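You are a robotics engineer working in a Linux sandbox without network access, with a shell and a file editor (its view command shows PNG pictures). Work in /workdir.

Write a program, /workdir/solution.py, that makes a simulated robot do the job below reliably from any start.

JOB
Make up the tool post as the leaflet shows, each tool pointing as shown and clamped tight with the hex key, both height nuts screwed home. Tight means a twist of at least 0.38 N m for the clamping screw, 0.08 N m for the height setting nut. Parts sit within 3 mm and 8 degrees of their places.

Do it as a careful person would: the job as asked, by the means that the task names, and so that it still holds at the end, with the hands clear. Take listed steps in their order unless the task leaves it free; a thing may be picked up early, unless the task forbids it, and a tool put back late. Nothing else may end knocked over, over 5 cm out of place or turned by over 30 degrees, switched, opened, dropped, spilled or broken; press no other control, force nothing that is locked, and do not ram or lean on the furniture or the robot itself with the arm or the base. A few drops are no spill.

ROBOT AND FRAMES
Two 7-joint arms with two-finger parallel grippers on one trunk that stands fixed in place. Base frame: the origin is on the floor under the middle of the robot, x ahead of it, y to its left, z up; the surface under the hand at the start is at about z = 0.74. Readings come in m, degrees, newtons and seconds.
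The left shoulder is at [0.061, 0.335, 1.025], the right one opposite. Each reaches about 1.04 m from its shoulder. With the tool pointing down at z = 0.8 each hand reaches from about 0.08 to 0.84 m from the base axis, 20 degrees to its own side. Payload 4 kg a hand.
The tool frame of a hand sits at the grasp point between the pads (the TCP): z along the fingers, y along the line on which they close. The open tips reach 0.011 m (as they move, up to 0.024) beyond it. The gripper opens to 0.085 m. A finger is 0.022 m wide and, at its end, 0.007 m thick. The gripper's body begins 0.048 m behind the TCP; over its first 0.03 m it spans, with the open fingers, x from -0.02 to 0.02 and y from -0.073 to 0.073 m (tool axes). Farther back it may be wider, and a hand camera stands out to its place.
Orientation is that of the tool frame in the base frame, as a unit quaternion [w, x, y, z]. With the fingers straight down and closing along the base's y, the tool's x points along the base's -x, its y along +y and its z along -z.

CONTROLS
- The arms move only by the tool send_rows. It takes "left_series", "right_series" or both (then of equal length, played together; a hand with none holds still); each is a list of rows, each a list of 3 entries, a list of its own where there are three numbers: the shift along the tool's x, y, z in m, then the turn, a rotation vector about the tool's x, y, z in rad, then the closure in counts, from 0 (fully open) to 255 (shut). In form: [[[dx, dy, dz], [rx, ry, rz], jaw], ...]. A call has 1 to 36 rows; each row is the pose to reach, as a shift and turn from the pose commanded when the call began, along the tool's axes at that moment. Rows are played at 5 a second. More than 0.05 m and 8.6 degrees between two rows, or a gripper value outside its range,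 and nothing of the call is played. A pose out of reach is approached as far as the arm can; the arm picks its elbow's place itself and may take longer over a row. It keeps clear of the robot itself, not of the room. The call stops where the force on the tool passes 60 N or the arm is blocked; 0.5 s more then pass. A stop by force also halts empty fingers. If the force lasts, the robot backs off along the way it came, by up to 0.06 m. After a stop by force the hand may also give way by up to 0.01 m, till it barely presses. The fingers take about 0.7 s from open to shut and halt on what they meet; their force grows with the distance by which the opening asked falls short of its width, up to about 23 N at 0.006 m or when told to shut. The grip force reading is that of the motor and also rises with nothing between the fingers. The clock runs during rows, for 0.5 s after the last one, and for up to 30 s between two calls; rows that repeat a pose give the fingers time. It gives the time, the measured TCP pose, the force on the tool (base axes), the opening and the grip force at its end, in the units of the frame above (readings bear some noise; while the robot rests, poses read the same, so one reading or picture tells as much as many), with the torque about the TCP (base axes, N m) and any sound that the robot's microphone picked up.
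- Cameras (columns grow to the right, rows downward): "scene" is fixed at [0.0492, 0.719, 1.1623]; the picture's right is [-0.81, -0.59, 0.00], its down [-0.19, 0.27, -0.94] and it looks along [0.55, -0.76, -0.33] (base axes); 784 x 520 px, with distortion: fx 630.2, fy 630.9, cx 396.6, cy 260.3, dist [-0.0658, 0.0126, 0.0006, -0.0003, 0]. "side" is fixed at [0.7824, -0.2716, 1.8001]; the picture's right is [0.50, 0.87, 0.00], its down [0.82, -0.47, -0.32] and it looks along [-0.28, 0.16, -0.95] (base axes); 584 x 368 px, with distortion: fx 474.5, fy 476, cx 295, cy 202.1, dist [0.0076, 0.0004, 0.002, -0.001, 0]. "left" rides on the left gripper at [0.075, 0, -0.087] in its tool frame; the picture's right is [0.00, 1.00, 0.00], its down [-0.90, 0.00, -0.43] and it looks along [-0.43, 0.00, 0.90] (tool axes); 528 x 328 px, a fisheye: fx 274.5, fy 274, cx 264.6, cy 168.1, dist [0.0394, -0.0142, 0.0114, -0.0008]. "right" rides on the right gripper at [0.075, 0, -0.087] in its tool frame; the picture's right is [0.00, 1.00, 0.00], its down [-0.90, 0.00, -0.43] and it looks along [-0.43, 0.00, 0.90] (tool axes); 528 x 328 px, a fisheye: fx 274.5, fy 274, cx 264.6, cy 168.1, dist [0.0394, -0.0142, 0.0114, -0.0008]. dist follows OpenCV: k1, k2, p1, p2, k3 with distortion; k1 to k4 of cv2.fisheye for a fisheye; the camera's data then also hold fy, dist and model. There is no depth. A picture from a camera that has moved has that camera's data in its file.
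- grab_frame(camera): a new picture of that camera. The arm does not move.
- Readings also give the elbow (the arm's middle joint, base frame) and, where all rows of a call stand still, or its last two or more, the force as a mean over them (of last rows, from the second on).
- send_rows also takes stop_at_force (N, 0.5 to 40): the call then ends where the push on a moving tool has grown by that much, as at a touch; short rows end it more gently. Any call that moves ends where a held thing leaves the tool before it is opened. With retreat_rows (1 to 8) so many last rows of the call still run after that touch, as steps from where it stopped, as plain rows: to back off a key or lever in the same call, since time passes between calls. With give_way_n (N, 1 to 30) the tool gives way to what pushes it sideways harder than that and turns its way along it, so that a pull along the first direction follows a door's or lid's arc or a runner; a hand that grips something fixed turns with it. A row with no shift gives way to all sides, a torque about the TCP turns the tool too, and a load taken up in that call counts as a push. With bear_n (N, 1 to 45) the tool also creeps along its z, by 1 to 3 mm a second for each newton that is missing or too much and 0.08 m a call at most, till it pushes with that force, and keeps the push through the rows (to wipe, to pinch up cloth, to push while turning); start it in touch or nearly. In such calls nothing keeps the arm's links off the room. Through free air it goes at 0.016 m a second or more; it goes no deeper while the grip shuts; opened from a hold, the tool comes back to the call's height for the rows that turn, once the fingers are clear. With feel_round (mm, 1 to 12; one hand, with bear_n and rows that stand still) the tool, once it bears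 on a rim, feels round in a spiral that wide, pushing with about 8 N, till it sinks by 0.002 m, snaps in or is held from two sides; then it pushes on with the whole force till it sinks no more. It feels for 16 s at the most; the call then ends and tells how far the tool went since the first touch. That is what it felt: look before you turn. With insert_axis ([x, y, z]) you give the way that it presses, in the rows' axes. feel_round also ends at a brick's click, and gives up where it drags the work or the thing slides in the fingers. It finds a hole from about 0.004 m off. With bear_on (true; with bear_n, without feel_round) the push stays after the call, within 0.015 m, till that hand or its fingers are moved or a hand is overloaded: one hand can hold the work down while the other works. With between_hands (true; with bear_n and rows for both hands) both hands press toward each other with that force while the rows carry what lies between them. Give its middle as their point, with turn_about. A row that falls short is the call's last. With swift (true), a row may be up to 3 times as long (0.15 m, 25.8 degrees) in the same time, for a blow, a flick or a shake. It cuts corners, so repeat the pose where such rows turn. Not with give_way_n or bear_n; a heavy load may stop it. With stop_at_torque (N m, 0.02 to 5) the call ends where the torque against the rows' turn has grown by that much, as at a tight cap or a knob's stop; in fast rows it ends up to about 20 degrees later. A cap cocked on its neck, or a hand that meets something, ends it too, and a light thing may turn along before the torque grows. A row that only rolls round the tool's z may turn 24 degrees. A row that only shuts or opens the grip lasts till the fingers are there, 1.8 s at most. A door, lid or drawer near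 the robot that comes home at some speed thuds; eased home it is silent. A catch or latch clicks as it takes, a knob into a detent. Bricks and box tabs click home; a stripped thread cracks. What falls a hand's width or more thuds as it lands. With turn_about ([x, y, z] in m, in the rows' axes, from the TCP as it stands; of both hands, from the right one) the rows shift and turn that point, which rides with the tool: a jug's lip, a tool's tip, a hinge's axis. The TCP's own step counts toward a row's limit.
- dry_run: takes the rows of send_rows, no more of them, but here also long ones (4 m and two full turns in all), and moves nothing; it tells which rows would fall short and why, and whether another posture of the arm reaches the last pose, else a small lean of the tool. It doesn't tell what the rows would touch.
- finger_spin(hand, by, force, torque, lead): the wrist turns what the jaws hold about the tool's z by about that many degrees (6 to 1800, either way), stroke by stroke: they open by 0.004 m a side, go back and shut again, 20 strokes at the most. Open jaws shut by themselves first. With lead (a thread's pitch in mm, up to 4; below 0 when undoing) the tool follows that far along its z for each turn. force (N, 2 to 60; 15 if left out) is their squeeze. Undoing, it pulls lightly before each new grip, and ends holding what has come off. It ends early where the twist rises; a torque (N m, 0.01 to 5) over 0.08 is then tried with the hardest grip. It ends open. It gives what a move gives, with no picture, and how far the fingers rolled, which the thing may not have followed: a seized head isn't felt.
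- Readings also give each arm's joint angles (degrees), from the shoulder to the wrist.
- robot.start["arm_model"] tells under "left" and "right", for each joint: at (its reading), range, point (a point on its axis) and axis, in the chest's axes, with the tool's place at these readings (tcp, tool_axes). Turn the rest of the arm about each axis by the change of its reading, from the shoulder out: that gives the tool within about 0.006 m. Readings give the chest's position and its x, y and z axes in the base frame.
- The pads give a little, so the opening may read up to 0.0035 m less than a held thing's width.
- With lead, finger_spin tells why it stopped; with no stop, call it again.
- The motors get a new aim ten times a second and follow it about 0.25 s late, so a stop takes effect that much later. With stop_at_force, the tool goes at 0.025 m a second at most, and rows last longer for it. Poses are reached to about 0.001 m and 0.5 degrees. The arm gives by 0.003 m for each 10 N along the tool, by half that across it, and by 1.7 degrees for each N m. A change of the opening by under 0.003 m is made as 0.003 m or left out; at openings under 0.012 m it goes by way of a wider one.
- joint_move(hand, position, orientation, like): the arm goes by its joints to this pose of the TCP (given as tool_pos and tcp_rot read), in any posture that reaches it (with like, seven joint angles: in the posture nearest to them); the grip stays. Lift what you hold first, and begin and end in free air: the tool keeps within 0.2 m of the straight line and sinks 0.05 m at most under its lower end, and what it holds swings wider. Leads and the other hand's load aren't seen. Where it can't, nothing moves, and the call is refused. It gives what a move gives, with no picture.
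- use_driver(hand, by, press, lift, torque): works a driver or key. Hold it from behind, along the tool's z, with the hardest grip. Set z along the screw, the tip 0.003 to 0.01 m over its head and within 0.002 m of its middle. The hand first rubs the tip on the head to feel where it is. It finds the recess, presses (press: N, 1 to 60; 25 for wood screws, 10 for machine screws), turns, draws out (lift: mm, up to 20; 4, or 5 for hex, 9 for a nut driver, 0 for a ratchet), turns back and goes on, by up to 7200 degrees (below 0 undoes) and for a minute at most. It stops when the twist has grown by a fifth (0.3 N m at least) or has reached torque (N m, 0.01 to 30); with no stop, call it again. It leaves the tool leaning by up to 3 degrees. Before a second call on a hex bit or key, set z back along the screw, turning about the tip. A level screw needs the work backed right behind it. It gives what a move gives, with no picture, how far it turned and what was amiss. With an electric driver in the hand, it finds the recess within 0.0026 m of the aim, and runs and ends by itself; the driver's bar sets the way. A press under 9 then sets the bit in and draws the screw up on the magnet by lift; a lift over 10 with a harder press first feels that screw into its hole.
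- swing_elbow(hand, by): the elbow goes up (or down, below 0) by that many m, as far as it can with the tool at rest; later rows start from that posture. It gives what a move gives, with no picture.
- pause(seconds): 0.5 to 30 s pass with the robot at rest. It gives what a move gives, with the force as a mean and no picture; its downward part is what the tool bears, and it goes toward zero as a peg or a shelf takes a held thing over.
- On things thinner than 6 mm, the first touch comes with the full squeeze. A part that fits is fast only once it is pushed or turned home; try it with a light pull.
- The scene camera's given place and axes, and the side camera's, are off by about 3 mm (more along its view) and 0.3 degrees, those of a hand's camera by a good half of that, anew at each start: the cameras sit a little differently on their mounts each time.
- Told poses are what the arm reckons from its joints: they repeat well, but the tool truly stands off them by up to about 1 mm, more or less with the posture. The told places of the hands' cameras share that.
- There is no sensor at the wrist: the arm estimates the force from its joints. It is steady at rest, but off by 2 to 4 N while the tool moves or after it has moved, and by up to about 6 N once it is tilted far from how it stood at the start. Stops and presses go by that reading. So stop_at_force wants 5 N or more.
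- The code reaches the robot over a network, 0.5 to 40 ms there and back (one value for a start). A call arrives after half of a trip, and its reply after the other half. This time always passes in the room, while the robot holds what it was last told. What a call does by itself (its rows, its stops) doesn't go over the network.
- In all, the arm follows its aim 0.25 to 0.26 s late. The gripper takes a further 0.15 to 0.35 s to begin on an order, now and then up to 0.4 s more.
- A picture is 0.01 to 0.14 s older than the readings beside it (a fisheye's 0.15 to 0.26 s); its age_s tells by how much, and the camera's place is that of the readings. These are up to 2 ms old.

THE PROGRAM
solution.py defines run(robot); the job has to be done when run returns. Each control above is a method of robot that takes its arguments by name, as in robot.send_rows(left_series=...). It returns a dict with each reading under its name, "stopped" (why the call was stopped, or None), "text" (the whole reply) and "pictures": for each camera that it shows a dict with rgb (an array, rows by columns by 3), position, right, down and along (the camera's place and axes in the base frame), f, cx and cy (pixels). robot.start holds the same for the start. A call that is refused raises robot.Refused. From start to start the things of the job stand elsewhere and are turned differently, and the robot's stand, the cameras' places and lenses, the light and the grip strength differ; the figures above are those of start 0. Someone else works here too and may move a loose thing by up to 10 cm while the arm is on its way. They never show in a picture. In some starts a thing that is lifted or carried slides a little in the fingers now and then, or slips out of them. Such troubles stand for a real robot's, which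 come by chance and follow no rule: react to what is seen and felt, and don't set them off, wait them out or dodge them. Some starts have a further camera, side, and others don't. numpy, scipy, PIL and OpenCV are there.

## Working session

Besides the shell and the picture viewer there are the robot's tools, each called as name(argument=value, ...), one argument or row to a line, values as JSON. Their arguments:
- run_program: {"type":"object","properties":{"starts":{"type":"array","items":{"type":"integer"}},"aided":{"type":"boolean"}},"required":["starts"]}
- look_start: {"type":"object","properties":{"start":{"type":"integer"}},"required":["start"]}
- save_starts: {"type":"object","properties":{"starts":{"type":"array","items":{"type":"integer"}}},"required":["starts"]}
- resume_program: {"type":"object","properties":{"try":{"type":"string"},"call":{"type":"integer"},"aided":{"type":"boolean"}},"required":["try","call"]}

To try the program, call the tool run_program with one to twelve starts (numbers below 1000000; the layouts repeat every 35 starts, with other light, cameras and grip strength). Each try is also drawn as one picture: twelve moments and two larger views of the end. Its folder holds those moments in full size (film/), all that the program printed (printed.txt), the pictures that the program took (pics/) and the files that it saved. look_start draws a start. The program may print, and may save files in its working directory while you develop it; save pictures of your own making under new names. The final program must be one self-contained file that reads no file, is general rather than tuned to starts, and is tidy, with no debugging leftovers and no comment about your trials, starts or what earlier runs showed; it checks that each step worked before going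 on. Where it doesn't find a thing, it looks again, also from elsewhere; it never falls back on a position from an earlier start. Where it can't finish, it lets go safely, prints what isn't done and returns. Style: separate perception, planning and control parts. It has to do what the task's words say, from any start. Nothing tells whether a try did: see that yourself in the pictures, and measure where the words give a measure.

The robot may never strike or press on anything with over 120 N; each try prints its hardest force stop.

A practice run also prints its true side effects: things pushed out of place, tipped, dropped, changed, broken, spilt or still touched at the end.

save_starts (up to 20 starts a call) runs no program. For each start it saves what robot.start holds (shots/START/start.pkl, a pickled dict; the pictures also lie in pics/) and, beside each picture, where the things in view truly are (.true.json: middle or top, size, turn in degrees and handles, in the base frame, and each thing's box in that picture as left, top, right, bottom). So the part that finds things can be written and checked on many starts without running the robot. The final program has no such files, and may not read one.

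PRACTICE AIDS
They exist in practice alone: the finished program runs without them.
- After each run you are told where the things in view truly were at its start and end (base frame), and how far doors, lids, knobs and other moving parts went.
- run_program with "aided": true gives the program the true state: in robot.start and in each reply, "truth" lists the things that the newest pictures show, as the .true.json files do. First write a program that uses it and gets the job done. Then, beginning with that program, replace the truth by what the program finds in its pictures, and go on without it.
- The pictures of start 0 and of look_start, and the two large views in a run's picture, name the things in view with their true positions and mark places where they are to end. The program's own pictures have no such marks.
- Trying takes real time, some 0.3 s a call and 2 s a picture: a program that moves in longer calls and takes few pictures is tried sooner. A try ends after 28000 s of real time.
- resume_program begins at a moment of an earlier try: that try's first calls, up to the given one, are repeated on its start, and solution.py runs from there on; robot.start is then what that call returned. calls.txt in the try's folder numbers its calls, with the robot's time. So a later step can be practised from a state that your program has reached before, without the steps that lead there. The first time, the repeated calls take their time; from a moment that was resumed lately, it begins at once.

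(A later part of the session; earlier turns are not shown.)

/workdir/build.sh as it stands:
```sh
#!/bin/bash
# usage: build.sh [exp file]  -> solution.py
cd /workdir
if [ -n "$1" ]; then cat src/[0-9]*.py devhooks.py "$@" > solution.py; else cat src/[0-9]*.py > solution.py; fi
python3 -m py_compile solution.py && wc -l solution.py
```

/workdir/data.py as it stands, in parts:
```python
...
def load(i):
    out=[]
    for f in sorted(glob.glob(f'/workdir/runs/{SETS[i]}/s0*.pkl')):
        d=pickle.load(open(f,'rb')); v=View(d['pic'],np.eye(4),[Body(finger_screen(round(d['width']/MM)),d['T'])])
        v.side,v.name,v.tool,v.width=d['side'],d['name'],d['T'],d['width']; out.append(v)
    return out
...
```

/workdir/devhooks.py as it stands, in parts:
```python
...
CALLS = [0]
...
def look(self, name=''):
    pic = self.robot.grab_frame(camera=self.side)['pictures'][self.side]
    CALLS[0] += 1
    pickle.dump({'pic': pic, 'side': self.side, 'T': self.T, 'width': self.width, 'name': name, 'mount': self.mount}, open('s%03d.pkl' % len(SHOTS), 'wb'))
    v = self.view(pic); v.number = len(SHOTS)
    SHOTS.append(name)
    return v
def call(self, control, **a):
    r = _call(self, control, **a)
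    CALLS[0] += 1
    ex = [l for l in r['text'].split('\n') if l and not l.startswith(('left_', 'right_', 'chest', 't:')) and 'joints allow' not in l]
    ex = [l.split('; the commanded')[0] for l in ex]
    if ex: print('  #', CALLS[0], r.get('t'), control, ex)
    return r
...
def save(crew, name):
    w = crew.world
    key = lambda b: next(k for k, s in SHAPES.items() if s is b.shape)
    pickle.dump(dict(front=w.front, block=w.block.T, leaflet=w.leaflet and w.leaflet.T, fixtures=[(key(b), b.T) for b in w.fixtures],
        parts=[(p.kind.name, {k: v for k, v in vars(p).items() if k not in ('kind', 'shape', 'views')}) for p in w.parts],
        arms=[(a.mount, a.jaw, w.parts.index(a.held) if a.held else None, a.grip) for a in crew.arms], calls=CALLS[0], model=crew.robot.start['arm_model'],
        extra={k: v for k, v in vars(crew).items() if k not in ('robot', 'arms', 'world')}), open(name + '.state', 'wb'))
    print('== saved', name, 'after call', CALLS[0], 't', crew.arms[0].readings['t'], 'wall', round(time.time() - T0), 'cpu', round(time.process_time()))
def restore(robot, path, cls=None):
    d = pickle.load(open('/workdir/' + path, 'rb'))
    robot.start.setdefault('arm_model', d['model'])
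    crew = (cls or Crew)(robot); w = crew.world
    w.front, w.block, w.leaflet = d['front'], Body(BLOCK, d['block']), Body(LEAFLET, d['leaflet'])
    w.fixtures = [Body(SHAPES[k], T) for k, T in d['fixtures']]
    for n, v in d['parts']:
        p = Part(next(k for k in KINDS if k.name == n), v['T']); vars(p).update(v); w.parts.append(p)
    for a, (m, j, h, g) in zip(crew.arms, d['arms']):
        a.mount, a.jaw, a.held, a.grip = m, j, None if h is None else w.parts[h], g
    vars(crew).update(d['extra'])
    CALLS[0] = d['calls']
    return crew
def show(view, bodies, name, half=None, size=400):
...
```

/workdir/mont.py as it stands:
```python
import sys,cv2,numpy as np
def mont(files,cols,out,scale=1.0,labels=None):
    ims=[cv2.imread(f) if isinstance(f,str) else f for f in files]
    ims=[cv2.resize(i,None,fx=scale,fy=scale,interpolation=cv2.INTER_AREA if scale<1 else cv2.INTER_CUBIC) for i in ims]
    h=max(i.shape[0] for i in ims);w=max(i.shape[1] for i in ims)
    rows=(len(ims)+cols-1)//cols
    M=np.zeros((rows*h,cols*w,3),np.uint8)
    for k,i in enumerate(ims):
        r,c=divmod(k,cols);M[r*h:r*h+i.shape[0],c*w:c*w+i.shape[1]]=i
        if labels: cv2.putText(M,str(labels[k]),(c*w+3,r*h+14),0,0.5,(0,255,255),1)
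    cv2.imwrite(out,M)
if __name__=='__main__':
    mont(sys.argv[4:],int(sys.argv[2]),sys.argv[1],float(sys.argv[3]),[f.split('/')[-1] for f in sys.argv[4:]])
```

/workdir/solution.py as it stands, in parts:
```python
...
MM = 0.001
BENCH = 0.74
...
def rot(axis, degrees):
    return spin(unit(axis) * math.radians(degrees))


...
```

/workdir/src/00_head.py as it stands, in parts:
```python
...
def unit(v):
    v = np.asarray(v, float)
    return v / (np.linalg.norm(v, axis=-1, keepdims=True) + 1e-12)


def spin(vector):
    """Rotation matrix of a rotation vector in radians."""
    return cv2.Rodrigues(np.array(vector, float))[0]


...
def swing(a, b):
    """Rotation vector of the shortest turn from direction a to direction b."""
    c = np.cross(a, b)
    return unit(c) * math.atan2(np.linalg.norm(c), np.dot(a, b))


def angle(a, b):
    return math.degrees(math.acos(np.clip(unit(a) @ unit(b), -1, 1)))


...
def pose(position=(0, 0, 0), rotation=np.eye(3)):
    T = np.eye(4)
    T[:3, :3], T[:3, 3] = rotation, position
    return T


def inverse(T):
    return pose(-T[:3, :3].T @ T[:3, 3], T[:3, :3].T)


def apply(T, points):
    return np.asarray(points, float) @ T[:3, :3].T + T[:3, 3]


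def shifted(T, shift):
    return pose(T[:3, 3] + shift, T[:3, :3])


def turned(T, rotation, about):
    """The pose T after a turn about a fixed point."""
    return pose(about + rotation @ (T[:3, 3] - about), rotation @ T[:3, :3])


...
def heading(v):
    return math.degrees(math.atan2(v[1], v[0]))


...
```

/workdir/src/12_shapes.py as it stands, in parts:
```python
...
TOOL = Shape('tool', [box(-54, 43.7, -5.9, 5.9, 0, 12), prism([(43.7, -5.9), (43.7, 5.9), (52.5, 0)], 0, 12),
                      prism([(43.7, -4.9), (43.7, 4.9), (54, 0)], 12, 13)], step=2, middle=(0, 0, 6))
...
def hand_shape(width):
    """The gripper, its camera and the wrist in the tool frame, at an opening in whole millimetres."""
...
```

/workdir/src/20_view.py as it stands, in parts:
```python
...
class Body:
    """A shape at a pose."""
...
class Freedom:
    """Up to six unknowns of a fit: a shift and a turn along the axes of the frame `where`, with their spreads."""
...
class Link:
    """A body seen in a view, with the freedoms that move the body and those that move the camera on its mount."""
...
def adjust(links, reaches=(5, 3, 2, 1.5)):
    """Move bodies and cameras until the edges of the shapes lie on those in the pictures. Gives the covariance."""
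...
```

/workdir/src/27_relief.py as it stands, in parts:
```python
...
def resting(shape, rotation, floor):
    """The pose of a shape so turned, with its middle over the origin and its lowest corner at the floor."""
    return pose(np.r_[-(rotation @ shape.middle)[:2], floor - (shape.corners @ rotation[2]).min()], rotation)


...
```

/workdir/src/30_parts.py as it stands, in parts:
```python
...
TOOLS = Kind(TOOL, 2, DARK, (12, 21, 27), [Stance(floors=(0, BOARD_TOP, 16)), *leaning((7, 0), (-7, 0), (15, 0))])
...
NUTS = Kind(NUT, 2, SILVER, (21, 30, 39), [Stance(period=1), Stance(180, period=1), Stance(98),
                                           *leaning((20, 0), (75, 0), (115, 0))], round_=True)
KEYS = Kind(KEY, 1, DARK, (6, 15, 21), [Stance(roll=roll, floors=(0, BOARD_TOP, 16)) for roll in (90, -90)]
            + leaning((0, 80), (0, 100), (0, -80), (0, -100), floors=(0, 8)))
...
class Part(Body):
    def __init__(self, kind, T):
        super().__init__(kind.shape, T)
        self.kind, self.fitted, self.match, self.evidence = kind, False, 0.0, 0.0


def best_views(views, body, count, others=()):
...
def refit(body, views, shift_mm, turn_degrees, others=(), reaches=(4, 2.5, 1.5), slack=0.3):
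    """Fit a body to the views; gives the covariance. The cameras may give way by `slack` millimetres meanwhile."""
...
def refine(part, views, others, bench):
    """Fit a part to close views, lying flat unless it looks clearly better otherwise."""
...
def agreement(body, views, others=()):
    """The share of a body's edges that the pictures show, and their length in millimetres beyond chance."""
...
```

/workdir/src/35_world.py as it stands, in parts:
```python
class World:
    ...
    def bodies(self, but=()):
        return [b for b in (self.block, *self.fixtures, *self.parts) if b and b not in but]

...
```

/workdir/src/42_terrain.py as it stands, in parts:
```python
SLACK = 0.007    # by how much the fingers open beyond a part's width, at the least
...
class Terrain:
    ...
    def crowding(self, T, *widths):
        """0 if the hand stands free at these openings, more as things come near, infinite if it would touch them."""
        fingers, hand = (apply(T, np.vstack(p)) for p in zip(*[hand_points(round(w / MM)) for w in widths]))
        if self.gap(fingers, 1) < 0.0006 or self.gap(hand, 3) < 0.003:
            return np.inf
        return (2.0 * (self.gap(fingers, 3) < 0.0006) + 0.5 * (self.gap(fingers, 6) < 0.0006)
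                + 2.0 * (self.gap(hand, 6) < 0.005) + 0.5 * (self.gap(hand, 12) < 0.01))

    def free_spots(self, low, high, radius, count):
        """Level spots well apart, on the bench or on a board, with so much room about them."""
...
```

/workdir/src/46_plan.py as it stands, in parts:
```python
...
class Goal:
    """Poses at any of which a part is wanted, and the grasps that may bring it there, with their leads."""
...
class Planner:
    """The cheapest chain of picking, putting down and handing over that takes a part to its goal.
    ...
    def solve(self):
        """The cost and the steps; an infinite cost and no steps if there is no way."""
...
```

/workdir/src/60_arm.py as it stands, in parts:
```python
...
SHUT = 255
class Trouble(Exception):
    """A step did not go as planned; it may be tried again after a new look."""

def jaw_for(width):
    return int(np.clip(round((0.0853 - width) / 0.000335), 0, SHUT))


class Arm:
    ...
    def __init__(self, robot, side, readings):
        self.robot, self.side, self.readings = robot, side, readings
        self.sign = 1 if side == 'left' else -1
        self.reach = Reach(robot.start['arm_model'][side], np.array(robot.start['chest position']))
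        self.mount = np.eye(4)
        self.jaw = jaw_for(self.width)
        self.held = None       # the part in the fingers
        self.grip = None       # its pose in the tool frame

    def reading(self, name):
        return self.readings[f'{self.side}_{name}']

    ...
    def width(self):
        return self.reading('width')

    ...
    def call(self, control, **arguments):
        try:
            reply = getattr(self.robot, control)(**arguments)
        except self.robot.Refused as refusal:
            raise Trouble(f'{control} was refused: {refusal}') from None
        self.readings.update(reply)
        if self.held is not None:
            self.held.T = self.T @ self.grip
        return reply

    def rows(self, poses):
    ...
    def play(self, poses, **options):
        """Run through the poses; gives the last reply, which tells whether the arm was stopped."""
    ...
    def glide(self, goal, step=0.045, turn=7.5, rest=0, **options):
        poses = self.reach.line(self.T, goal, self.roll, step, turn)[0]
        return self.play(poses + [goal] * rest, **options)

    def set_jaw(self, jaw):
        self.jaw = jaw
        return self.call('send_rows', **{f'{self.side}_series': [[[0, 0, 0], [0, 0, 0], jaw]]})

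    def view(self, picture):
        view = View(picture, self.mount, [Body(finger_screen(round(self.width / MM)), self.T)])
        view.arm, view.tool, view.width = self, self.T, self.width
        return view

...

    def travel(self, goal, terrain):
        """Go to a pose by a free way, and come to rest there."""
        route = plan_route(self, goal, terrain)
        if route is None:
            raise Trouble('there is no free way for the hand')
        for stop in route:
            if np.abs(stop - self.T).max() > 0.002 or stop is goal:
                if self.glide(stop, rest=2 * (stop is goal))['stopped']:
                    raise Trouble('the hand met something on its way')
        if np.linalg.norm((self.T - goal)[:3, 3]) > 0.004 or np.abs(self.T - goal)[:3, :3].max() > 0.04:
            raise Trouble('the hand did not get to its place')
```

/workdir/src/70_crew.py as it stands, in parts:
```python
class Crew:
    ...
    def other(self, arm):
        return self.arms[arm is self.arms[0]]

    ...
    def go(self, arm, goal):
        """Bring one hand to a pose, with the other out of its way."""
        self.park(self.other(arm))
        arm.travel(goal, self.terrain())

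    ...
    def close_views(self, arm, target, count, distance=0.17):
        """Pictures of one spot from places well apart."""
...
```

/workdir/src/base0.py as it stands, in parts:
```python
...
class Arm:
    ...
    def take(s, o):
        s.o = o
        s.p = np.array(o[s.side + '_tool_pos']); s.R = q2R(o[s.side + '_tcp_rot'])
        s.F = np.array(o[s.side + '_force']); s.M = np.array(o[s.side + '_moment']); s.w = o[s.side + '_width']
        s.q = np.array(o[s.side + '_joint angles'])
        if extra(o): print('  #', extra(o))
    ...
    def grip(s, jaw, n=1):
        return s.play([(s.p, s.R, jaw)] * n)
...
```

View /workdir/start0/pics/000_scene.png

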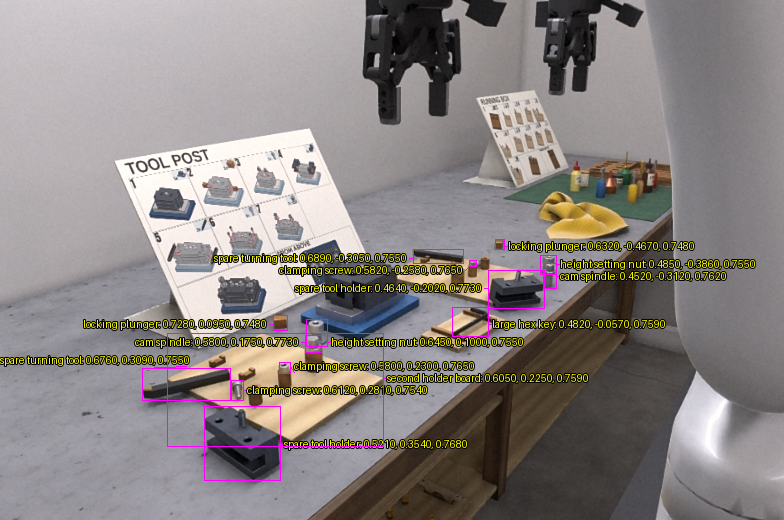

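```bash
cd /workdir; grep -h -E "^(inspect|hover|gauge|block|width|adopt)" runs/01[5-9]_start0/printed.txt runs/02*_start0/printed.txt | cut -c1-120 | head -90; tail -25 runs/021_start0/printed.txt | cut -c1-220
```

```text
inspect plunger [0.22 0.78 0.41] 0.7 [728.86  95.38 747.9 ]
hover [ 0.01 -0.2   0.02] 0.71
width 16.0 0.0158 23.0 [ 0.6  0.3 -0.7]
gauge [-1.03  0.17  0.58] [-0.19 -1.81  1.07] 0.8
block [-0.08  0.44 -0.52] -0.08 0.75 [654.98 -19.22 740.04]
block [0.91 0.95 0.15] 0.05 0.69 [655.89 -18.26 740.19]
block [-0.53 -1.38 -0.02] 0.13 0.73 [655.36 -19.65 740.17]
inspect spindle [-0.32  1.07  0.05] 0.68 [579.82 176.36 772.67]
inspect spindle [-0.28  0.31  0.05] 0.67 [579.86 175.6  772.67]
hover [0.14 0.07 0.02] 0.64
width 14.0 0.013900000000000001 23.0 [ 1.9 -2.  -1.3]
gauge [ 0.09  0.19 -0.04] [ 0.3   1.28 -0.01] 0.25
block [-0.37  0.14 -0.55] 0.03 0.75 [654.99 -19.5  739.63]
gauge [-1.17 -0.81 -0.16] [ 0.74  1.27 -0.  ] 0.09
block [-0.03  0.04 -0.87] -0.01 0.77 [654.96 -19.46 738.75]
adopt []
inspect spindle [-0.08  1.03  0.05] 0.68 [580.06 176.32 772.67]
hover [-0.   -0.17  0.  ] 0.65
width 14.0 0.013900000000000001 22.9 [ 0.7 -1.3 -1.7]
gauge [-0.26  0.43  0.76] [-0.35  0.82  0.79] 0.58
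block [-0.1  -0.17 -0.29] 0.02 0.75 [655.26 -19.81 739.88]
gauge [-1.02 -0.26  0.24] [ 0.26 -0.16  0.09] 0.63
block [-0.17  0.08 -0.81] -0.01 0.75 [655.09 -19.73 739.07]
adopt [(array([ 452.22, -312.02,  762.48]), np.float64(0.661988555852267))]
inspect spindle [-0.18  0.21 -0.81] 0.7 [ 452.04 -311.82  761.67]
hover [-0.17  0.18 -0.01] 0.69
width 14.0 0.013900000000000001 22.3 [ 0.6 -0.3  0.5]
gauge [-1.    0.3   0.19] [ 0.53  0.46 -0.09] 0.72
block [-0.04 -0.42 -0.04] 0.04 0.71 [655.05 -20.16 739.03]
gauge [-0.07 -0.22  0.53] [0.16 0.83 0.29] 0.59
block [ 0.09  0.17 -0.38] 0.06 0.72 [655.15 -19.98 738.65]
inspect holder [-0.32  0.26  1.33] 0.64 [521.04 354.1  767.47]
hover [ 0.17 -0.01  0.02] 0.69
width 7.5 0.0073 23.1 [ 0.9 -0.3 -1.9]
gauge [ 0.23  0.27 -0.03] [ 0.23 -0.43  0.27] 0.77
block [-0.06  0.19 -0.37] -0.21 0.64 [655.09 -19.79 738.28]
gauge [ 1.41 -0.32  0.52] [0.28 4.43 0.54] 0.78
block [0.08 0.17 1.16] -0.03 0.69 [655.16 -19.62 739.43]
block [-0.31  0.07  0.01] -0.18 0.68 [654.85 -19.55 739.44]
inspect holder [-0.33  0.66 -0.83] 0.7 [ 464.42 -202.44  773.52]
hover [-0.06 -0.06  0.16] 0.71
width 7.5 0.0073 22.8 [ 1.5 -0.2  0.1]
gauge [-0.49  0.2   0.19] [ 0.02 -0.69 -0.09] 0.7
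block [ 0.27 -0.59 -0.29] 0.11 0.71 [655.13 -20.14 739.16]
gauge [-0.45  0.64  0.15] [-0.22  1.85  0.96] 0.72
block [ 0.15 -0.01  0.86] 0.12 0.76 [655.28 -20.15 740.01]
block [0.02 0.1  0.64] 0.14 0.78 [655.3  -20.05 740.66]
inspect tool [-0.38  0.1  -0.57] 0.75 [ 689.38 -304.86  754.94]
inspect tool [-0.46  0.03 -0.52] 0.76 [ 689.3  -304.93  754.98]
hover [ 0.01 -0.03 -0.  ] 0.74
width 12.0 0.011800000000000001 22.9 [-1.3  0.   0.6]
gauge [-0.09  0.58  0.02] [0.56 0.48 0.72] 0.64
block [-0.61  0.57 -0.  ] 0.15 0.7 [654.69 -19.48 740.  ]
gauge [-0.11 -0.46 -0.65] [ 0.12  0.47 -0.14] 0.69
block [ 0.14 -0.44 -0.  ] 0.29 0.72 [654.83 -19.92 740.  ]
block [-0.11  0.46 -0.  ] 0.15 0.72 [654.71 -19.46 740.  ]
inspect tool [-0.75  0.11  0.53] 0.76 [676.16 308.93 754.94]
inspect tool [-0.63  0.37  0.55] 0.75 [676.28 309.19 754.96]
hover [ 0.01  0.08 -0.  ] 0.77
width 12.0 0.011800000000000001 22.9 [ 1.2 -1.4 -0.8]
gauge [-0.08  0.32 -0.49] [ 0.53  0.83 -0.31] 0.83
block [ 0.18 -1.04  0.  ] -0.0 0.76 [654.87 -20.52 740.  ]
gauge [-0.05 -0.62  1.03] [ 0.05 -1.38 -0.59] 0.68
block [0.03 0.65 0.  ] 0.06 0.74 [654.91 -19.87 740.  ]
block [-0.06 -0.22 -0.  ] -0.03 0.72 [654.85 -20.09 740.  ]
inspect screw [-0.43  0.26 -0.02] 0.8 [ 581.74 -258.45  764.85]
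hover [ 0.09 -0.09  0.  ] 0.8
width 13.2 0.0127 22.9 [0.7 0.5 0.6]
gauge [-0.3   1.12  0.22] [ 0.13  0.21 -0.  ] 0.71
block [0.24 0.32 0.  ] 0.05 0.72 [655.09 -19.77 740.  ]
gauge [-0.32 -0.09  0.16] [-0.1   0.09  0.  ] 0.73
   truth spare turning tool [0.63, 0.086, 0.746] -101.0 179
== saved tools after call 346 t 483.7 wall 70 cpu 3
inspect screw [-0.43  0.26 -0.02] 0.8 [ 581.74 -258.45  764.85]
cost 0.2
pick strain 0.0 crowd 0.0
hover [ 0.09 -0.09  0.  ] 0.8
down None [0.47 0.13 0.41] [0.5 0.5 0.2]
width 13.2 0.0127 22.9 [0.7 0.5 0.6]
lifted 0.0132 [ 0.8 -0.7 -1.3]
gauge [-0.3   1.12  0.22] [ 0.13  0.21 -0.  ] 0.71
block [0.24 0.32 0.  ] 0.05 0.72 [655.09 -19.77 740.  ]
gauge [-0.32 -0.09  0.16] [-0.1   0.09  0.  ] 0.73
aim err [-26.04 -68.87  71.83] [ 0.5 -0.9  0.5]
   truth clamping screw [0.629, -0.088, 0.827] -90.0 1
== saved screwup after call 370 t 515.0 wall 94 cpu 6
  # 371 517.0 send_rows ['stopped in row 7 (right hand): the force on the tool changed by as much as was asked']
touch [-26.   -69.43  58.83] [ 1.1 -0.4  2.1]
   truth clamping screw [0.629, -0.088, 0.814] -90.0 0
  # 373 565.0 finger_spin ['fingers rolled: 720.0', 'strokes: 5']
spun [-27.36 -68.59  57.32] [-0.2 -0.6 -0.3] 0.0213 100.4
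   truth clamping screw [0.629, -0.088, 0.811] -89.0 0
  # 376 622.1 finger_spin ['fingers rolled: 720.0', 'strokes: 5']
spun [-26.89 -68.02  55.22] [0.7 0.4 0.1] 0.02 102.5
   truth clamping screw [0.629, -0.089, 0.809] -88.0 0
== saved spun after call 378 t 622.1 wall 171 cpu 6
```

```bash
cd /workdir; python3 - <<'E'
import re
p='src/60_arm.py'; s=open(p).read()
s=s.replace('''def jaw_for(width):''','''class Missing(Trouble):
    """A part is not where it was last seen, or has left the fingers."""

    def __init__(self, part):
        super().__init__(f'a {part.kind.name} is not where it should be')
        self.part = part


def jaw_for(width):''')
s=s.replace('''        self.grip = None       # its pose in the tool frame
''','''        self.grasp = None      # the way it is held
        self.grip = None       # its pose in the tool frame
''')
s=s.replace('''        if self.held is not None:
            self.held.T = self.T @ self.grip
        return reply
''','''        if self.held:
            self.held.T = self.T @ self.grip
            if self.width < 0.6 * self.grasp.width or 'left the tool' in (reply['stopped'] or ''):
                part, self.held = self.held, None
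                raise Missing(part)
        return reply
''')
s=s.replace('''    def view(self, picture):''','''    def take(self, part, grasp):
        """Shut the fingers on a part; tells whether they have met something of its width."""
        self.set_jaw(SHUT)
        if -0.0035 < self.width - grasp.width < 0.0025:
            self.held, self.grasp, self.grip = part, grasp, inverse(self.T) @ part.T
        return self.held is part

    def release(self, slack=SLACK):
        self.held = None
        self.set_jaw(jaw_for(self.width + slack))

    def carrying(self, T):
        """The pose of the tool that puts the held part at T."""
        return T @ inverse(self.grip)

    def view(self, picture):''')
s=s.replace("\n\n\n\n    def travel","\n\n    def travel")
open(p,'w').write(s)
p='devhooks.py'; s=open(p).read()
s=s.replace("a.grip) for a in crew.arms]","a.grip, GRASPS[a.held.kind].index(a.grasp) if a.held else None) for a in crew.arms]")
s=s.replace("for a, (m, j, h, g) in zip(crew.arms, d['arms']):\n","for a, (m, j, h, g, *k) in zip(crew.arms, d['arms']):\n        if k and h is not None: a.grasp = GRASPS[w.parts[h].kind][k[0]]\n")
open(p,'w').write(s)
p='src/30_parts.py'; s=open(p).read()
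s=s.replace("self.kind, self.fitted, self.match, self.evidence = kind, False, 0.0, 0.0\n","self.kind, self.fitted, self.match, self.evidence = kind, False, 0.0, 0.0\n        self.views = []    # close views of it as it lies now\n")
open(p,'w').write(s)
E
cat > src/72_handling.py <<'E'


SEEN = 0.42    # a picture shows at least this share of the edges of a thing that is there


class Porter(Crew):
    """Fetching parts: picking, putting down, and handing over."""

    def inspect(self, arm, part):
        views = self.close_views(arm, part.middle, 2)
        refine(part, views, self.world.bodies([part]), BENCH)
        if part.match < SEEN:
            raise Missing(part)
        part.views = views

    def gauge(self, arm, view=None, turn=1.5):
        """Measure how the part sits in the fingers."""
        part, view = arm.held, view or arm.look()
        others = self.world.bodies([part])
        moves = Freedom(pose(part.middle, arm.T[:3, :3]), (1.0, 0.7, 0.5), (1.5, 1.5, turn))
        adjust([Link(part, view, [moves], (), others)], (5, 3, 2, 1.5))
        part.match = agreement(part, [view], others)[0]
        note('gauge', moves.value[:3] / MM, np.degrees(moves.value[3:]), part.match, view=view, bodies=[part])
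        arm.grip = inverse(arm.T) @ part.T

    def sight(self, arm):
        """Take the block's place afresh from the picture of the hand that is to work on it."""
        view, block = arm.look(), self.world.block
        before = block.T
        refit(block, [view], (2, 2, 0.01), (0.01, 0.01, 1), self.world.parts, (6, 4, 2.5, 1.5), slack=0.2)
        note('block', (block.T - before)[:3, 3] / MM, block.match, view=view, bodies=[block, *self.world.parts])
        for part in self.world.parts:
            if part.fitted:
                part.T = block.T @ inverse(before) @ part.T
        return view

    def pick(self, arm, part, grasp):
        terrain, goal = self.terrain([part]), part.T @ grasp.T
        slack = min((0.016, 0.011, SLACK), key=lambda s: terrain.crowding(goal, grasp.width, grasp.width + s))
        up = unit(Z - goal[2, 1] * goal[:3, 1])
        arm.jaw = jaw_for(grasp.width + slack)
        self.go(arm, shifted(goal, 0.035 * up))
        view, others = arm.look(), self.world.bodies([part])
        views, part.views = [view, *part.views], []
        refine(part, views, others, BENCH)
        note('hover', (part.T @ grasp.T - goal)[:3, 3] / MM, part.match, agreement(part, [view], others)[0], view=view, bodies=[part])
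        if agreement(part, [view], others)[0] < SEEN:
            raise Missing(part)
        goal = part.T @ grasp.T
        arm.glide(goal, step=0.02, stop_at_force=12)
        if np.linalg.norm((arm.T - goal)[:3, 3]) > 0.003 or not arm.take(part, grasp):
            arm.set_jaw(jaw_for(grasp.width + slack))
            arm.glide(shifted(arm.T, 0.04 * up), step=0.01)
            raise Trouble(f'the fingers did not get hold of the {part.kind.name}')
        note('took', arm.width / MM, grasp.width / MM)
        arm.play([shifted(arm.T, z * MM * Z) for z in (2, 5, 9, 13, 17, 22, 28, 38, 50, 50, 50)])
        self.gauge(arm)

    def put_down(self, arm, T):
        self.go(arm, arm.carrying(shifted(T, 0.025 * Z)))
        self.gauge(arm)
        arm.glide(arm.carrying(shifted(T, -0.5 * MM * Z)), step=0.01, stop_at_force=6)
        arm.release()
        arm.play([shifted(arm.T, z * MM * Z) for z in (4, 10, 20, 40)])

    def hand_over(self, taker, grasp, T):
        giver = self.other(taker)
        part = giver.held
        self.go(giver, giver.carrying(T))
        self.gauge(giver)
        taker.jaw = jaw_for(grasp.width + 0.014)
        taker.travel(part.T @ grasp.T @ pose(-0.07 * Z), self.terrain())
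        for distance in (0.03, 0):
            view, hand = taker.look(), Body(hand_shape(round(giver.width / MM)), giver.T)
            before = part.T
            refit(part, [view], 1.5, 1.5, [hand], (7, 5, 3, 1.5))
            note('meet', (part.T @ grasp.T - before @ grasp.T)[:3, 3] / MM, part.match, view=view, bodies=[part, hand])
            if taker.glide(part.T @ grasp.T @ pose(-distance * Z), step=0.02, rest=2, stop_at_force=12)['stopped']:
                break
        if np.linalg.norm((taker.T - part.T @ grasp.T)[:3, 3]) > 0.003 or not taker.take(part, grasp):
            taker.set_jaw(jaw_for(grasp.width + 0.014))
            taker.glide(taker.T @ pose(-0.07 * Z), step=0.02)
            raise Trouble(f'the {part.kind.name} could not be handed over')
        note('took', taker.width / MM, grasp.width / MM, taker.force, giver.force)
        giver.release(0.014)
        giver.glide(giver.T @ pose(-0.07 * Z), step=0.02)
        self.gauge(taker, turn=3)

    def bring(self, part, goal):
        """Get a part into a grasp that can take it to its goal; gives that last step."""
        for _ in range(9):
            terrain, middle = self.terrain([part]), self.world.block.T[:3, 3]
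            spots = terrain.free_spots([self.world.front, middle[1] - 0.42], middle + [0.1, 0.42, 0], part.shape.radius + 0.012, 8)
            cost, steps = Planner(self.arms, terrain, part, goal, spots).solve()
            note('plan', part.kind.name, cost, steps=steps)
            if not steps:
                raise Trouble(f'there is no way to take hold of the {part.kind.name}')
            action, arm, grasp, T = steps[0]
            if action == 'place':
                return steps[0]
            if action == 'pass':
                self.hand_over(arm, grasp, T)
            elif action == 'put':
                self.put_down(arm, T)
            elif part.views:
                part.T = T
                self.pick(arm, part, grasp)
            else:
                self.inspect(arm, part)
        raise Trouble(f'the {part.kind.name} did not get into the right grasp')
E
cat >> devhooks.py <<'E'
def desc(steps): return ' | '.join('%s %s g%d tilt%d'%(s.action,s.arm.side[0],[k for k in GRASPS.values() if s.grasp in k][0].index(s.grasp),angle((s.T@s.grasp.T)[:3,2],-Z))+(' @%s'%np.round(s.T[:3,3],2) if s.action in('put','pass') else '') for s in steps)
def note(name, *values, view=None, bodies=(), steps=None):
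    print('  ', CALLS[0], name, *[round(float(v), 2) if isinstance(v, (float, np.floating)) else v for v in values], desc(steps) if steps else '')
    if view is not None: show(view, bodies, name)
def truth(arm, name, radius=0.12):
    r = arm.robot.grab_frame(camera=arm.side); CALLS[0] += 1
    for t in r.get('truth') or []:
        if name in t['name'] and np.linalg.norm(np.array(t['centre'][:2]) - arm.T[:2, 3]) < radius: print('   truth', t['name'], t['centre'], t['yaw'], t['tilt'])
def nearest(w, kind, xy):
    return min((p for p in w.parts if p.kind is kind), key=lambda p: np.linalg.norm(p.middle[:2] - xy))
def rel(crew, T): return (inverse(crew.world.block.T) @ T)[:3, 3] / MM
def at(crew, x, y, z, yaw=0): return crew.world.block.T @ pose(np.array([x, y, z]) * MM, rot(Z, yaw))
E
cat > e7.py <<'E'

def run(robot):
    crew = restore(robot, 'runs/021_start0/spun.state', Porter if False else None) if False else None
    d = pickle.load(open('/workdir/runs/021_start0/spun.state', 'rb'))
    crew = restore(robot, 'runs/021_start0/spun.state', Porter); w = crew.world; L, R = crew.arms
    screw = R.held; R.held = None; R.jaw = jaw_for(0.02)
    screw.T = at(crew, -26, -68.5, 55.2)
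    nearest(w, TOOLS, (0.66, 0.05)).T = shifted(resting(TOOL, rot(Z, -191), BENCH), [0.63, 0.086, 0])
    nut = nearest(w, NUTS, (0.645, 0.1)); nut.T = shifted(nut.T, [-0.003, 0.014, 0])
    R.glide(shifted(R.T, 0.04 * Z), step=0.01)
    key = nearest(w, KEYS, (0.5, 0)); print(key.T)
    crew.key_home = key.T
    TIP = pose(rotation=rot(Y, 90)) @ pose([-0.0327, 0, -0.0917])
    _, arm, grasp, T = crew.bring(key, Goal(KEYS, [at(crew, -26, -68.5, 90, a) @ TIP for a in range(0, 360, 30)]))
    save(crew, 'keyheld')
    yaw = heading((inverse(w.block.T) @ T @ inverse(TIP))[:3, 0])
    crew.go(arm, arm.carrying(at(crew, -26, -68.5, 103, yaw) @ TIP))
    crew.gauge(arm, crew.sight(arm))
    print('tip in tool', apply(arm.grip, [0.0327, 0, 0.0917]) / MM, arm.grip[:3, 0])
    arm.glide(arm.carrying(at(crew, -26, -68.5, 55.2 + 28 + 5, yaw) @ TIP), rest=2)
    truth(arm, 'key'); truth(arm, 'screw')
    save(crew, 'keyup')
    r = arm.call('use_driver', hand=arm.side, by=1800, press=10, lift=5, torque=0.6)
    print(r['text']); truth(arm, 'key'); truth(arm, 'screw')
    crew.gauge(arm)
    save(crew, 'driven')
E
./build.sh e7.py
```

```text
1840 solution.py
```

resume_program(
  try="021_start0",
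  call=378,
  aided=true,
)

```text
start 0: the program ran to its end; ended at 741 s after 44 calls; force stops 0; side effects: post key is still touched; picture: runs/022_start0/film.png
truly, at the start (base frame, m): locking plunger middle [0.632, -0.467, 0.748], turned -72.0 degrees; cam spindle middle [0.452, -0.312, 0.762], turned 132.0 degrees; spare tool holder middle [0.464, -0.202, 0.773], turned 150.0 degrees; spare turning tool middle [0.689, -0.305, 0.755], turned 101.0 degrees; locking plunger middle [0.728, 0.095, 0.748], turned -130.0 degrees; cam spindle middle [0.58, 0.175, 0.773], turned -90.0 degrees; spare tool holder middle [0.521, 0.354, 0.768], turned 85.0 degrees; spare turning tool middle [0.676, 0.309, 0.755], turned 155.0 degrees; clamping screw middle [0.582, -0.258, 0.765], turned -89.0 degrees; clamping screw middle [0.595, -0.309, 0.754], turned 133.0 degrees; height setting nut middle [0.485, -0.386, 0.755], turned 1.0 degrees; clamping screw middle [0.58, 0.23, 0.765], turned -90.0 degrees; clamping screw middle [0.612, 0.281, 0.754], turned -158.0 degrees; height setting nut middle [0.645, 0.1, 0.755], turned 53.0 degrees; large hex key middle [0.482, -0.057, 0.759], turned -95.0 degrees; second holder board middle [0.605, 0.225, 0.759], turned -90.0 degrees
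truly, at the end (base frame, m): cam spindle middle [0.655, -0.041, 0.81], turned 121.0 degrees; spare tool holder middle [0.655, -0.08, 0.798], turned -90.0 degrees; spare turning tool middle [0.647, -0.086, 0.786], turned -91.0 degrees; cam spindle middle [0.655, 0.001, 0.81], turned -118.0 degrees; spare tool holder middle [0.655, 0.04, 0.798], turned 90.0 degrees; spare turning tool middle [0.638, 0.063, 0.76], turned 93.0 degrees; clamping screw middle [0.629, -0.088, 0.808], turned 66.0 degrees; clamping screw middle [0.595, -0.309, 0.754], turned 133.0 degrees; height setting nut middle [0.485, -0.386, 0.755], turned 1.0 degrees; clamping screw middle [0.58, 0.23, 0.765], turned -90.0 degrees; clamping screw middle [0.612, 0.281, 0.754], turned -158.0 degrees; height setting nut middle [0.645, 0.1, 0.755], turned 53.0 degrees; large hex key middle [0.663, -0.061, 0.842], turned -142.0 degrees; tool post block middle [0.655, -0.02, 0.781], turned -90.0 degrees; hex key rest middle [0.482, -0.057, 0.748], turned -95.0 degrees; first holder board middle [0.607, -0.253, 0.759], turned -89.0 degrees
[[ 1.    0.   -0.08  0.47]
 [-0.08  0.   -1.   -0.01]
 [-0.    1.    0.    0.76]
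 [ 0.    0.    0.    1.  ]]
   379 plan key 6.02 pick l g19 tilt0 | pass r g1 tilt50 @[ 0.34 -0.    1.  ] | place r g1 tilt0
   388 plan key 6.02 pick l g19 tilt0 | pass r g1 tilt50 @[ 0.34 -0.    1.  ] | place r g1 tilt0
   392 hover [ 0.06  0.12 -0.05] 0.83 0.77 
   394 took 7.3 6.9 
   396 gauge [-0.44 -0.42  0.42] [ 0.51 -0.25  0.34] 0.71 
   396 plan key 6.01 pass r g1 tilt50 @[ 0.34 -0.    1.  ] | place r g1 tilt0
   400 gauge [ 0.28  0.08 -0.24] [ 0.35 -0.36  0.45] 0.71 
   403 meet [ 1.12  0.51 -0.83] 0.76 
   405 meet [-0.38 -2.39  2.85] 0.76 
   407 took 6.0 6.0 [-2.2 -0.8  1.2] [ 2.1  0.4 -1.9] 
   410 gauge [0.31 0.02 0.39] [ 0.5  -0.23  0.3 ] 0.65 
   410 plan key 0.01 place r g1 tilt0
== saved keyheld after call 410 t 675.1 wall 165 cpu 6
   415 block [-0.33  0.16 -0.  ] 0.7 
   415 gauge [-0.48  0.4  -0.05] [-0.64  1.82 -0.38] 0.55 
tip in tool [ 1.2   0.66 44.07] [0.03 0.01 1.  ]
   truth large hex key [0.59, -0.109, 0.846] 30.0 90
   truth clamping screw [0.629, -0.088, 0.809] -86.0 0
== saved keyup after call 418 t 686.0 wall 176 cpu 6
  # 419 740.8 use_driver ['turned: 110.0']
t: 740.8
left_tool_pos: [0.33, 0.4493, 1.0298]
left_tcp_rot: [-0.003, 0.906, -0.423, -0.001]
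left_force: [2.1, -0.7, -0.1]
left_moment: [0.05, 0.25, 0.08]
left_width: 0.0208
left_grasp_force: 0.1
left_joint angles: [4.6, -1.2, 28.1, 110.8, 0.9, 70.0, 73.2]
left_elbow: [0.055, 0.3371, 1.446]
right_tool_pos: [0.6294, -0.0883, 0.8703]
right_tcp_rot: [-0.016, -0.329, 0.944, 0.003]
right_force: [-0.1, 2.0, -0.7]
right_moment: [-0.55, -0.05, -0.16]
right_width: 0.006
right_grasp_force: 22.1
right_joint angles: [14.1, 53.8, -21.0, 56.8, 16.9, 73.7, -173.8]
right_elbow: [0.3901, -0.253, 1.2752]
chest position: [-0.0, 0.0001, 1.025]
chest axes: [[1.0, 0.0, 0.0], [0.0, 1.0, 0.0], [0.0, 0.0, 1.0]]
turned: 110.0
   truth large hex key [0.663, -0.061, 0.842] -142.0 91
   truth clamping screw [0.629, -0.088, 0.808] 66.0 0
   422 gauge [-0.4  -0.42  0.17] [ 0.67  0.56 -0.11] 0.56 
== saved driven after call 422 t 740.8 wall 233 cpu 6
```

```bash
cd /workdir; cat runs/022_start0/calls.txt | tail -12 | cut -c1-260; python3 mont.py v/a.png 4 0.8 runs/022_start0/o0*.png; ls runs/022_start0 runs/022_start0/film
```

```text
411 679.3 s send_rows
412 680.4 s send_rows
413 683.6 s send_rows
414 684.8 s send_rows
415 684.8 s grab_frame
416 686.0 s send_rows
417 686.1 s grab_frame
418 686.1 s grab_frame
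419 740.8 s use_driver
420 740.8 s grab_frame
421 740.8 s grab_frame
422 740.8 s grab_frame
runs/022_start0:
calls.txt
driven.state
film
film.png
keyheld.state
keyup.state
o0392_hover.png
o0396_gauge.png
o0400_gauge.png
o0403_meet.png
o0405_meet.png
o0410_gauge.png
o0415_block.png
o0415_gauge.png
o0422_gauge.png
pics
printed.txt
s000.pkl
s001.pkl
s002.pkl
s003.pkl
s004.pkl
s005.pkl
s006.pkl
s007.pkl
s008.pkl
s009.pkl
solution.py

runs/022_start0/film:
00_440s.png
01_464s.png
02_464s.png
03_488s.png
04_514s.png
05_566s.png
06_566s.png
07_624s.png
08_660s.png
09_741s.png
10_741s.png
11_741s.png
```

View /workdir/runs/022_start0/film.png

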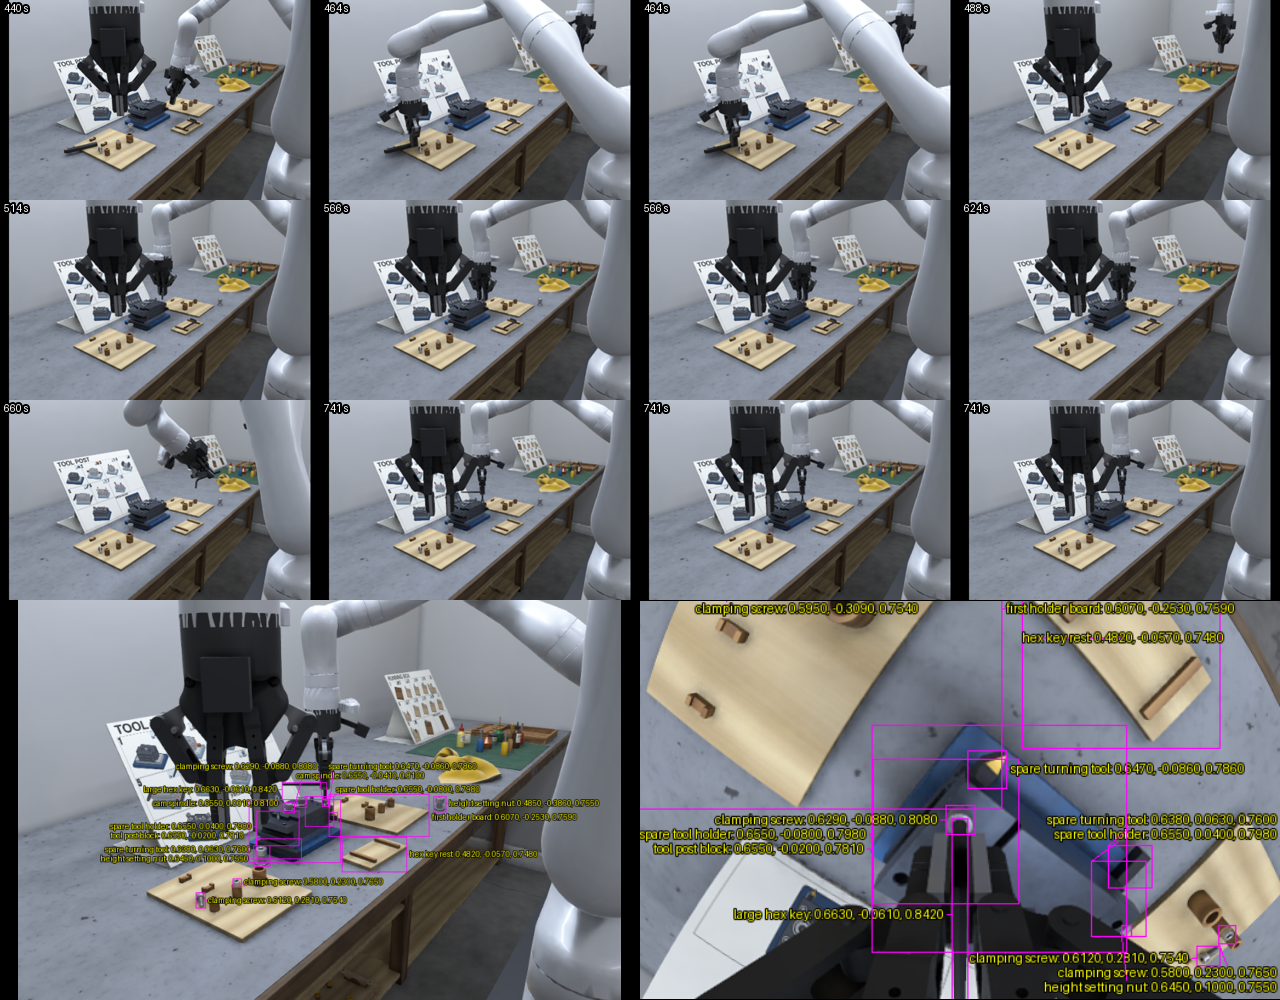

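View /workdir/v/a.png

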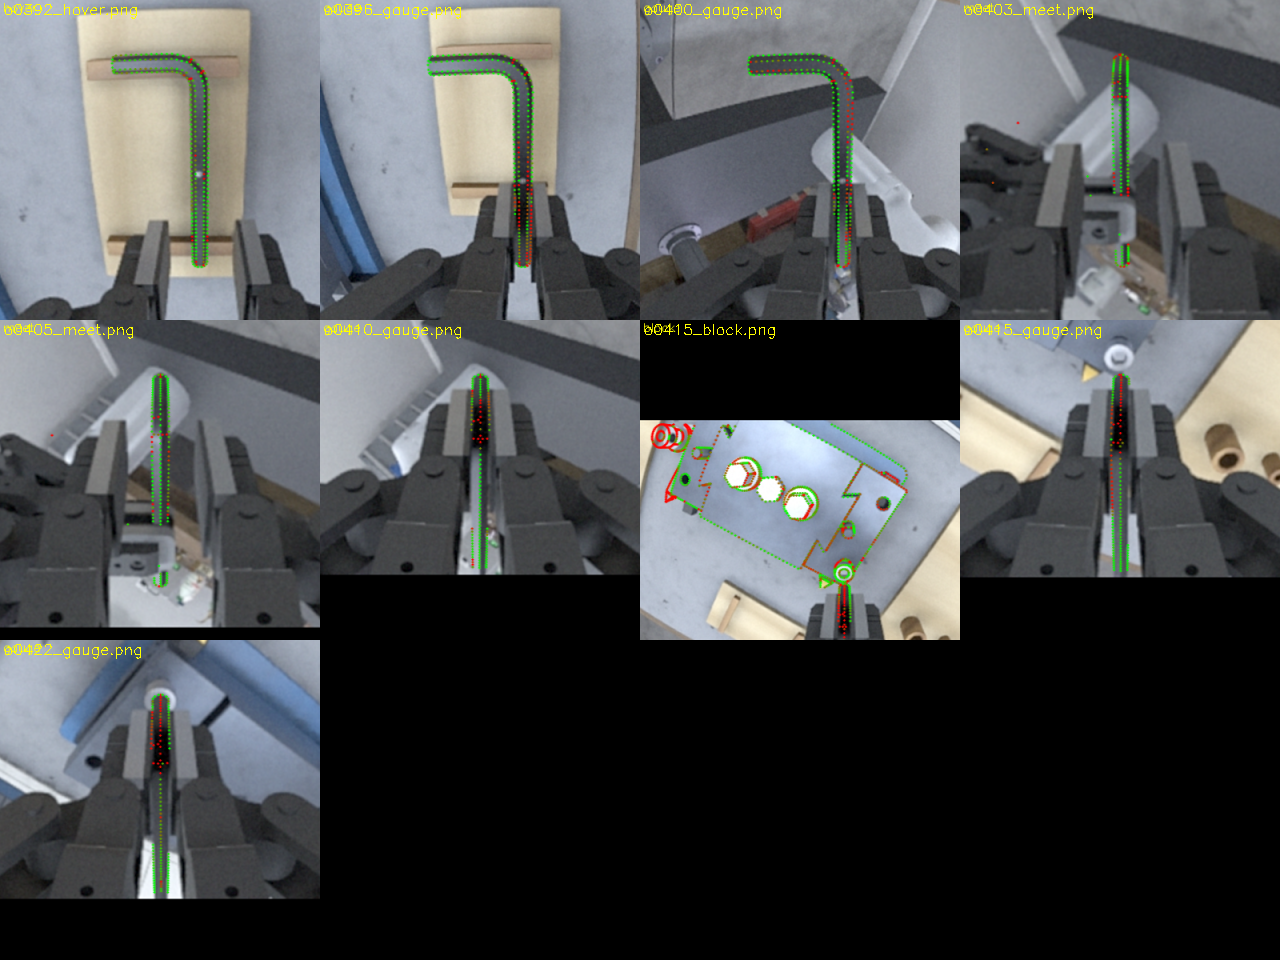

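```bash
cd /workdir; cat > e7.py <<'E'

def run(robot):
    crew = restore(robot, 'runs/022_start0/keyup.state', Porter); w = crew.world; L, R = crew.arms
    arm = R
    tip = lambda: apply(arm.held.T, [0.0327, 0, 0.0917])
    def st(n):
        print(n, 'j7', arm.reading('joint angles')[6], 'roll', arm.roll, 'tip', rel(crew, pose(tip())), 'tcp', rel(crew, arm.T), 'lean', round(angle(arm.T[:3, 2], -Z), 1), 'F', arm.force, 'M', arm.reading('moment'), 't', arm.readings['t'])
    st('start')
    p = tip()
    arm.play([turned(arm.T, rot(Z, 8 * k), p) for k in (*range(1, 16), 15, 15)])
    st('rolled')
    for k in range(3):
        r = arm.call('use_driver', hand=arm.side, by=1800, press=10, lift=5, torque=0.6)
        print({k: v for k, v in r.items() if not k.startswith(('left', 'right', 'chest', 'text', 'truth', 'pictures'))})
        st('driven'); truth(arm, 'clamping', 0.03)
        T = turned(arm.T, spin(swing(arm.T[:3, 2], -Z)), tip())
        arm.glide(T, rest=2)
    save(crew, 'driven')
E
./build.sh e7.py
```

```text
1832 solution.py
```

resume_program(
  try="022_start0",
  call=418,
  aided=true,
)

```text
start 0: the program ran to its end; ended at 799 s after 10 calls; force stops 0; side effects: post key is still touched; picture: runs/023_start0/film.png
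truly, at the start (base frame, m): locking plunger middle [0.632, -0.467, 0.748], turned -72.0 degrees; cam spindle middle [0.452, -0.312, 0.762], turned 132.0 degrees; spare tool holder middle [0.464, -0.202, 0.773], turned 150.0 degrees; spare turning tool middle [0.689, -0.305, 0.755], turned 101.0 degrees; locking plunger middle [0.728, 0.095, 0.748], turned -130.0 degrees; cam spindle middle [0.58, 0.175, 0.773], turned -90.0 degrees; spare tool holder middle [0.521, 0.354, 0.768], turned 85.0 degrees; spare turning tool middle [0.676, 0.309, 0.755], turned 155.0 degrees; clamping screw middle [0.582, -0.258, 0.765], turned -89.0 degrees; clamping screw middle [0.595, -0.309, 0.754], turned 133.0 degrees; height setting nut middle [0.485, -0.386, 0.755], turned 1.0 degrees; clamping screw middle [0.58, 0.23, 0.765], turned -90.0 degrees; clamping screw middle [0.612, 0.281, 0.754], turned -158.0 degrees; height setting nut middle [0.645, 0.1, 0.755], turned 53.0 degrees; large hex key middle [0.482, -0.057, 0.759], turned -95.0 degrees; second holder board middle [0.605, 0.225, 0.759], turned -90.0 degrees
truly, at the end (base frame, m): cam spindle middle [0.655, -0.041, 0.81], turned 121.0 degrees; spare tool holder middle [0.655, -0.08, 0.798], turned -91.0 degrees; spare turning tool middle [0.647, -0.087, 0.786], turned -91.0 degrees; cam spindle middle [0.655, 0.002, 0.81], turned -118.0 degrees; spare tool holder middle [0.655, 0.04, 0.798], turned 90.0 degrees; spare turning tool middle [0.638, 0.063, 0.76], turned 93.0 degrees; clamping screw middle [0.629, -0.088, 0.806], turned -73.0 degrees; clamping screw middle [0.595, -0.309, 0.754], turned 133.0 degrees; height setting nut middle [0.485, -0.386, 0.755], turned 1.0 degrees; clamping screw middle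 [0.58, 0.23, 0.765], turned -90.0 degrees; clamping screw middle [0.612, 0.281, 0.754], turned -158.0 degrees; height setting nut middle [0.645, 0.1, 0.755], turned 53.0 degrees; large hex key middle [0.585, -0.097, 0.833], turned 12.0 degrees; tool post block middle [0.655, -0.02, 0.781], turned -90.0 degrees; hex key rest middle [0.482, -0.057, 0.748], turned -95.0 degrees; first holder board middle [0.607, -0.253, 0.759], turned -89.0 degrees
start j7 12.6 roll -12.6 tip [-26.02 -67.75  87.81] tcp [-26.36 -67.6  131.9 ] lean 1.4 F [0.1 0.7 0.1] M [-0.32, -0.12, -0.13] t 686.1
rolled j7 118.6 roll -118.6 tip [-25.25 -68.21  88.01] tcp [-25.36 -68.71 132.1 ] lean 1.4 F [-0.1  0.   1. ] M [-0.06, -0.11, -0.1] t 690.0
  # 420 752.8 use_driver ['turned: 241.0', 'stopped: the bit has found no recess']
{'stopped': 'the bit has found no recess', 't': 752.8, 'turned': 241.0}
driven j7 120.7 roll -120.7 tip [-26.65 -68.98  84.72] tcp [-26.16 -68.6  128.8 ] lean 1.7 F [ 1.  -0.3  0.5] M [-0.11, -0.1, -0.1] t 752.8
   truth clamping screw [0.629, -0.088, 0.808] -77.0 0
  # 423 788.3 use_driver ['turned: 252.0', 'stopped: the grip bears no more twist']
{'stopped': 'the grip bears no more twist', 't': 788.3, 'turned': 252.0}
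driven j7 -29.3 roll 29.3 tip [-27.05 -68.97  78.15] tcp [-27.96 -67.5  122.2 ] lean 1.5 F [1.2 0.5 1.8] M [-0.1, 0.05, -0.13] t 788.3
   truth clamping screw [0.629, -0.088, 0.806] -73.0 0
  # 426 797.9 use_driver ['turned: 0.0', 'stopped: the grip bears no more twist']
{'stopped': 'the grip bears no more twist', 't': 797.9, 'turned': 0.0}
driven j7 -31.8 roll 31.8 tip [-26.86 -69.09  78.24] tcp [-27.26 -67.5  122.3 ] lean 1.9 F [2.1 0.1 0.3] M [-0.25, -0.09, 0.21] t 797.9
   truth clamping screw [0.629, -0.088, 0.806] -73.0 0
== saved driven after call 428 t 799.1 wall 157 cpu 2
```

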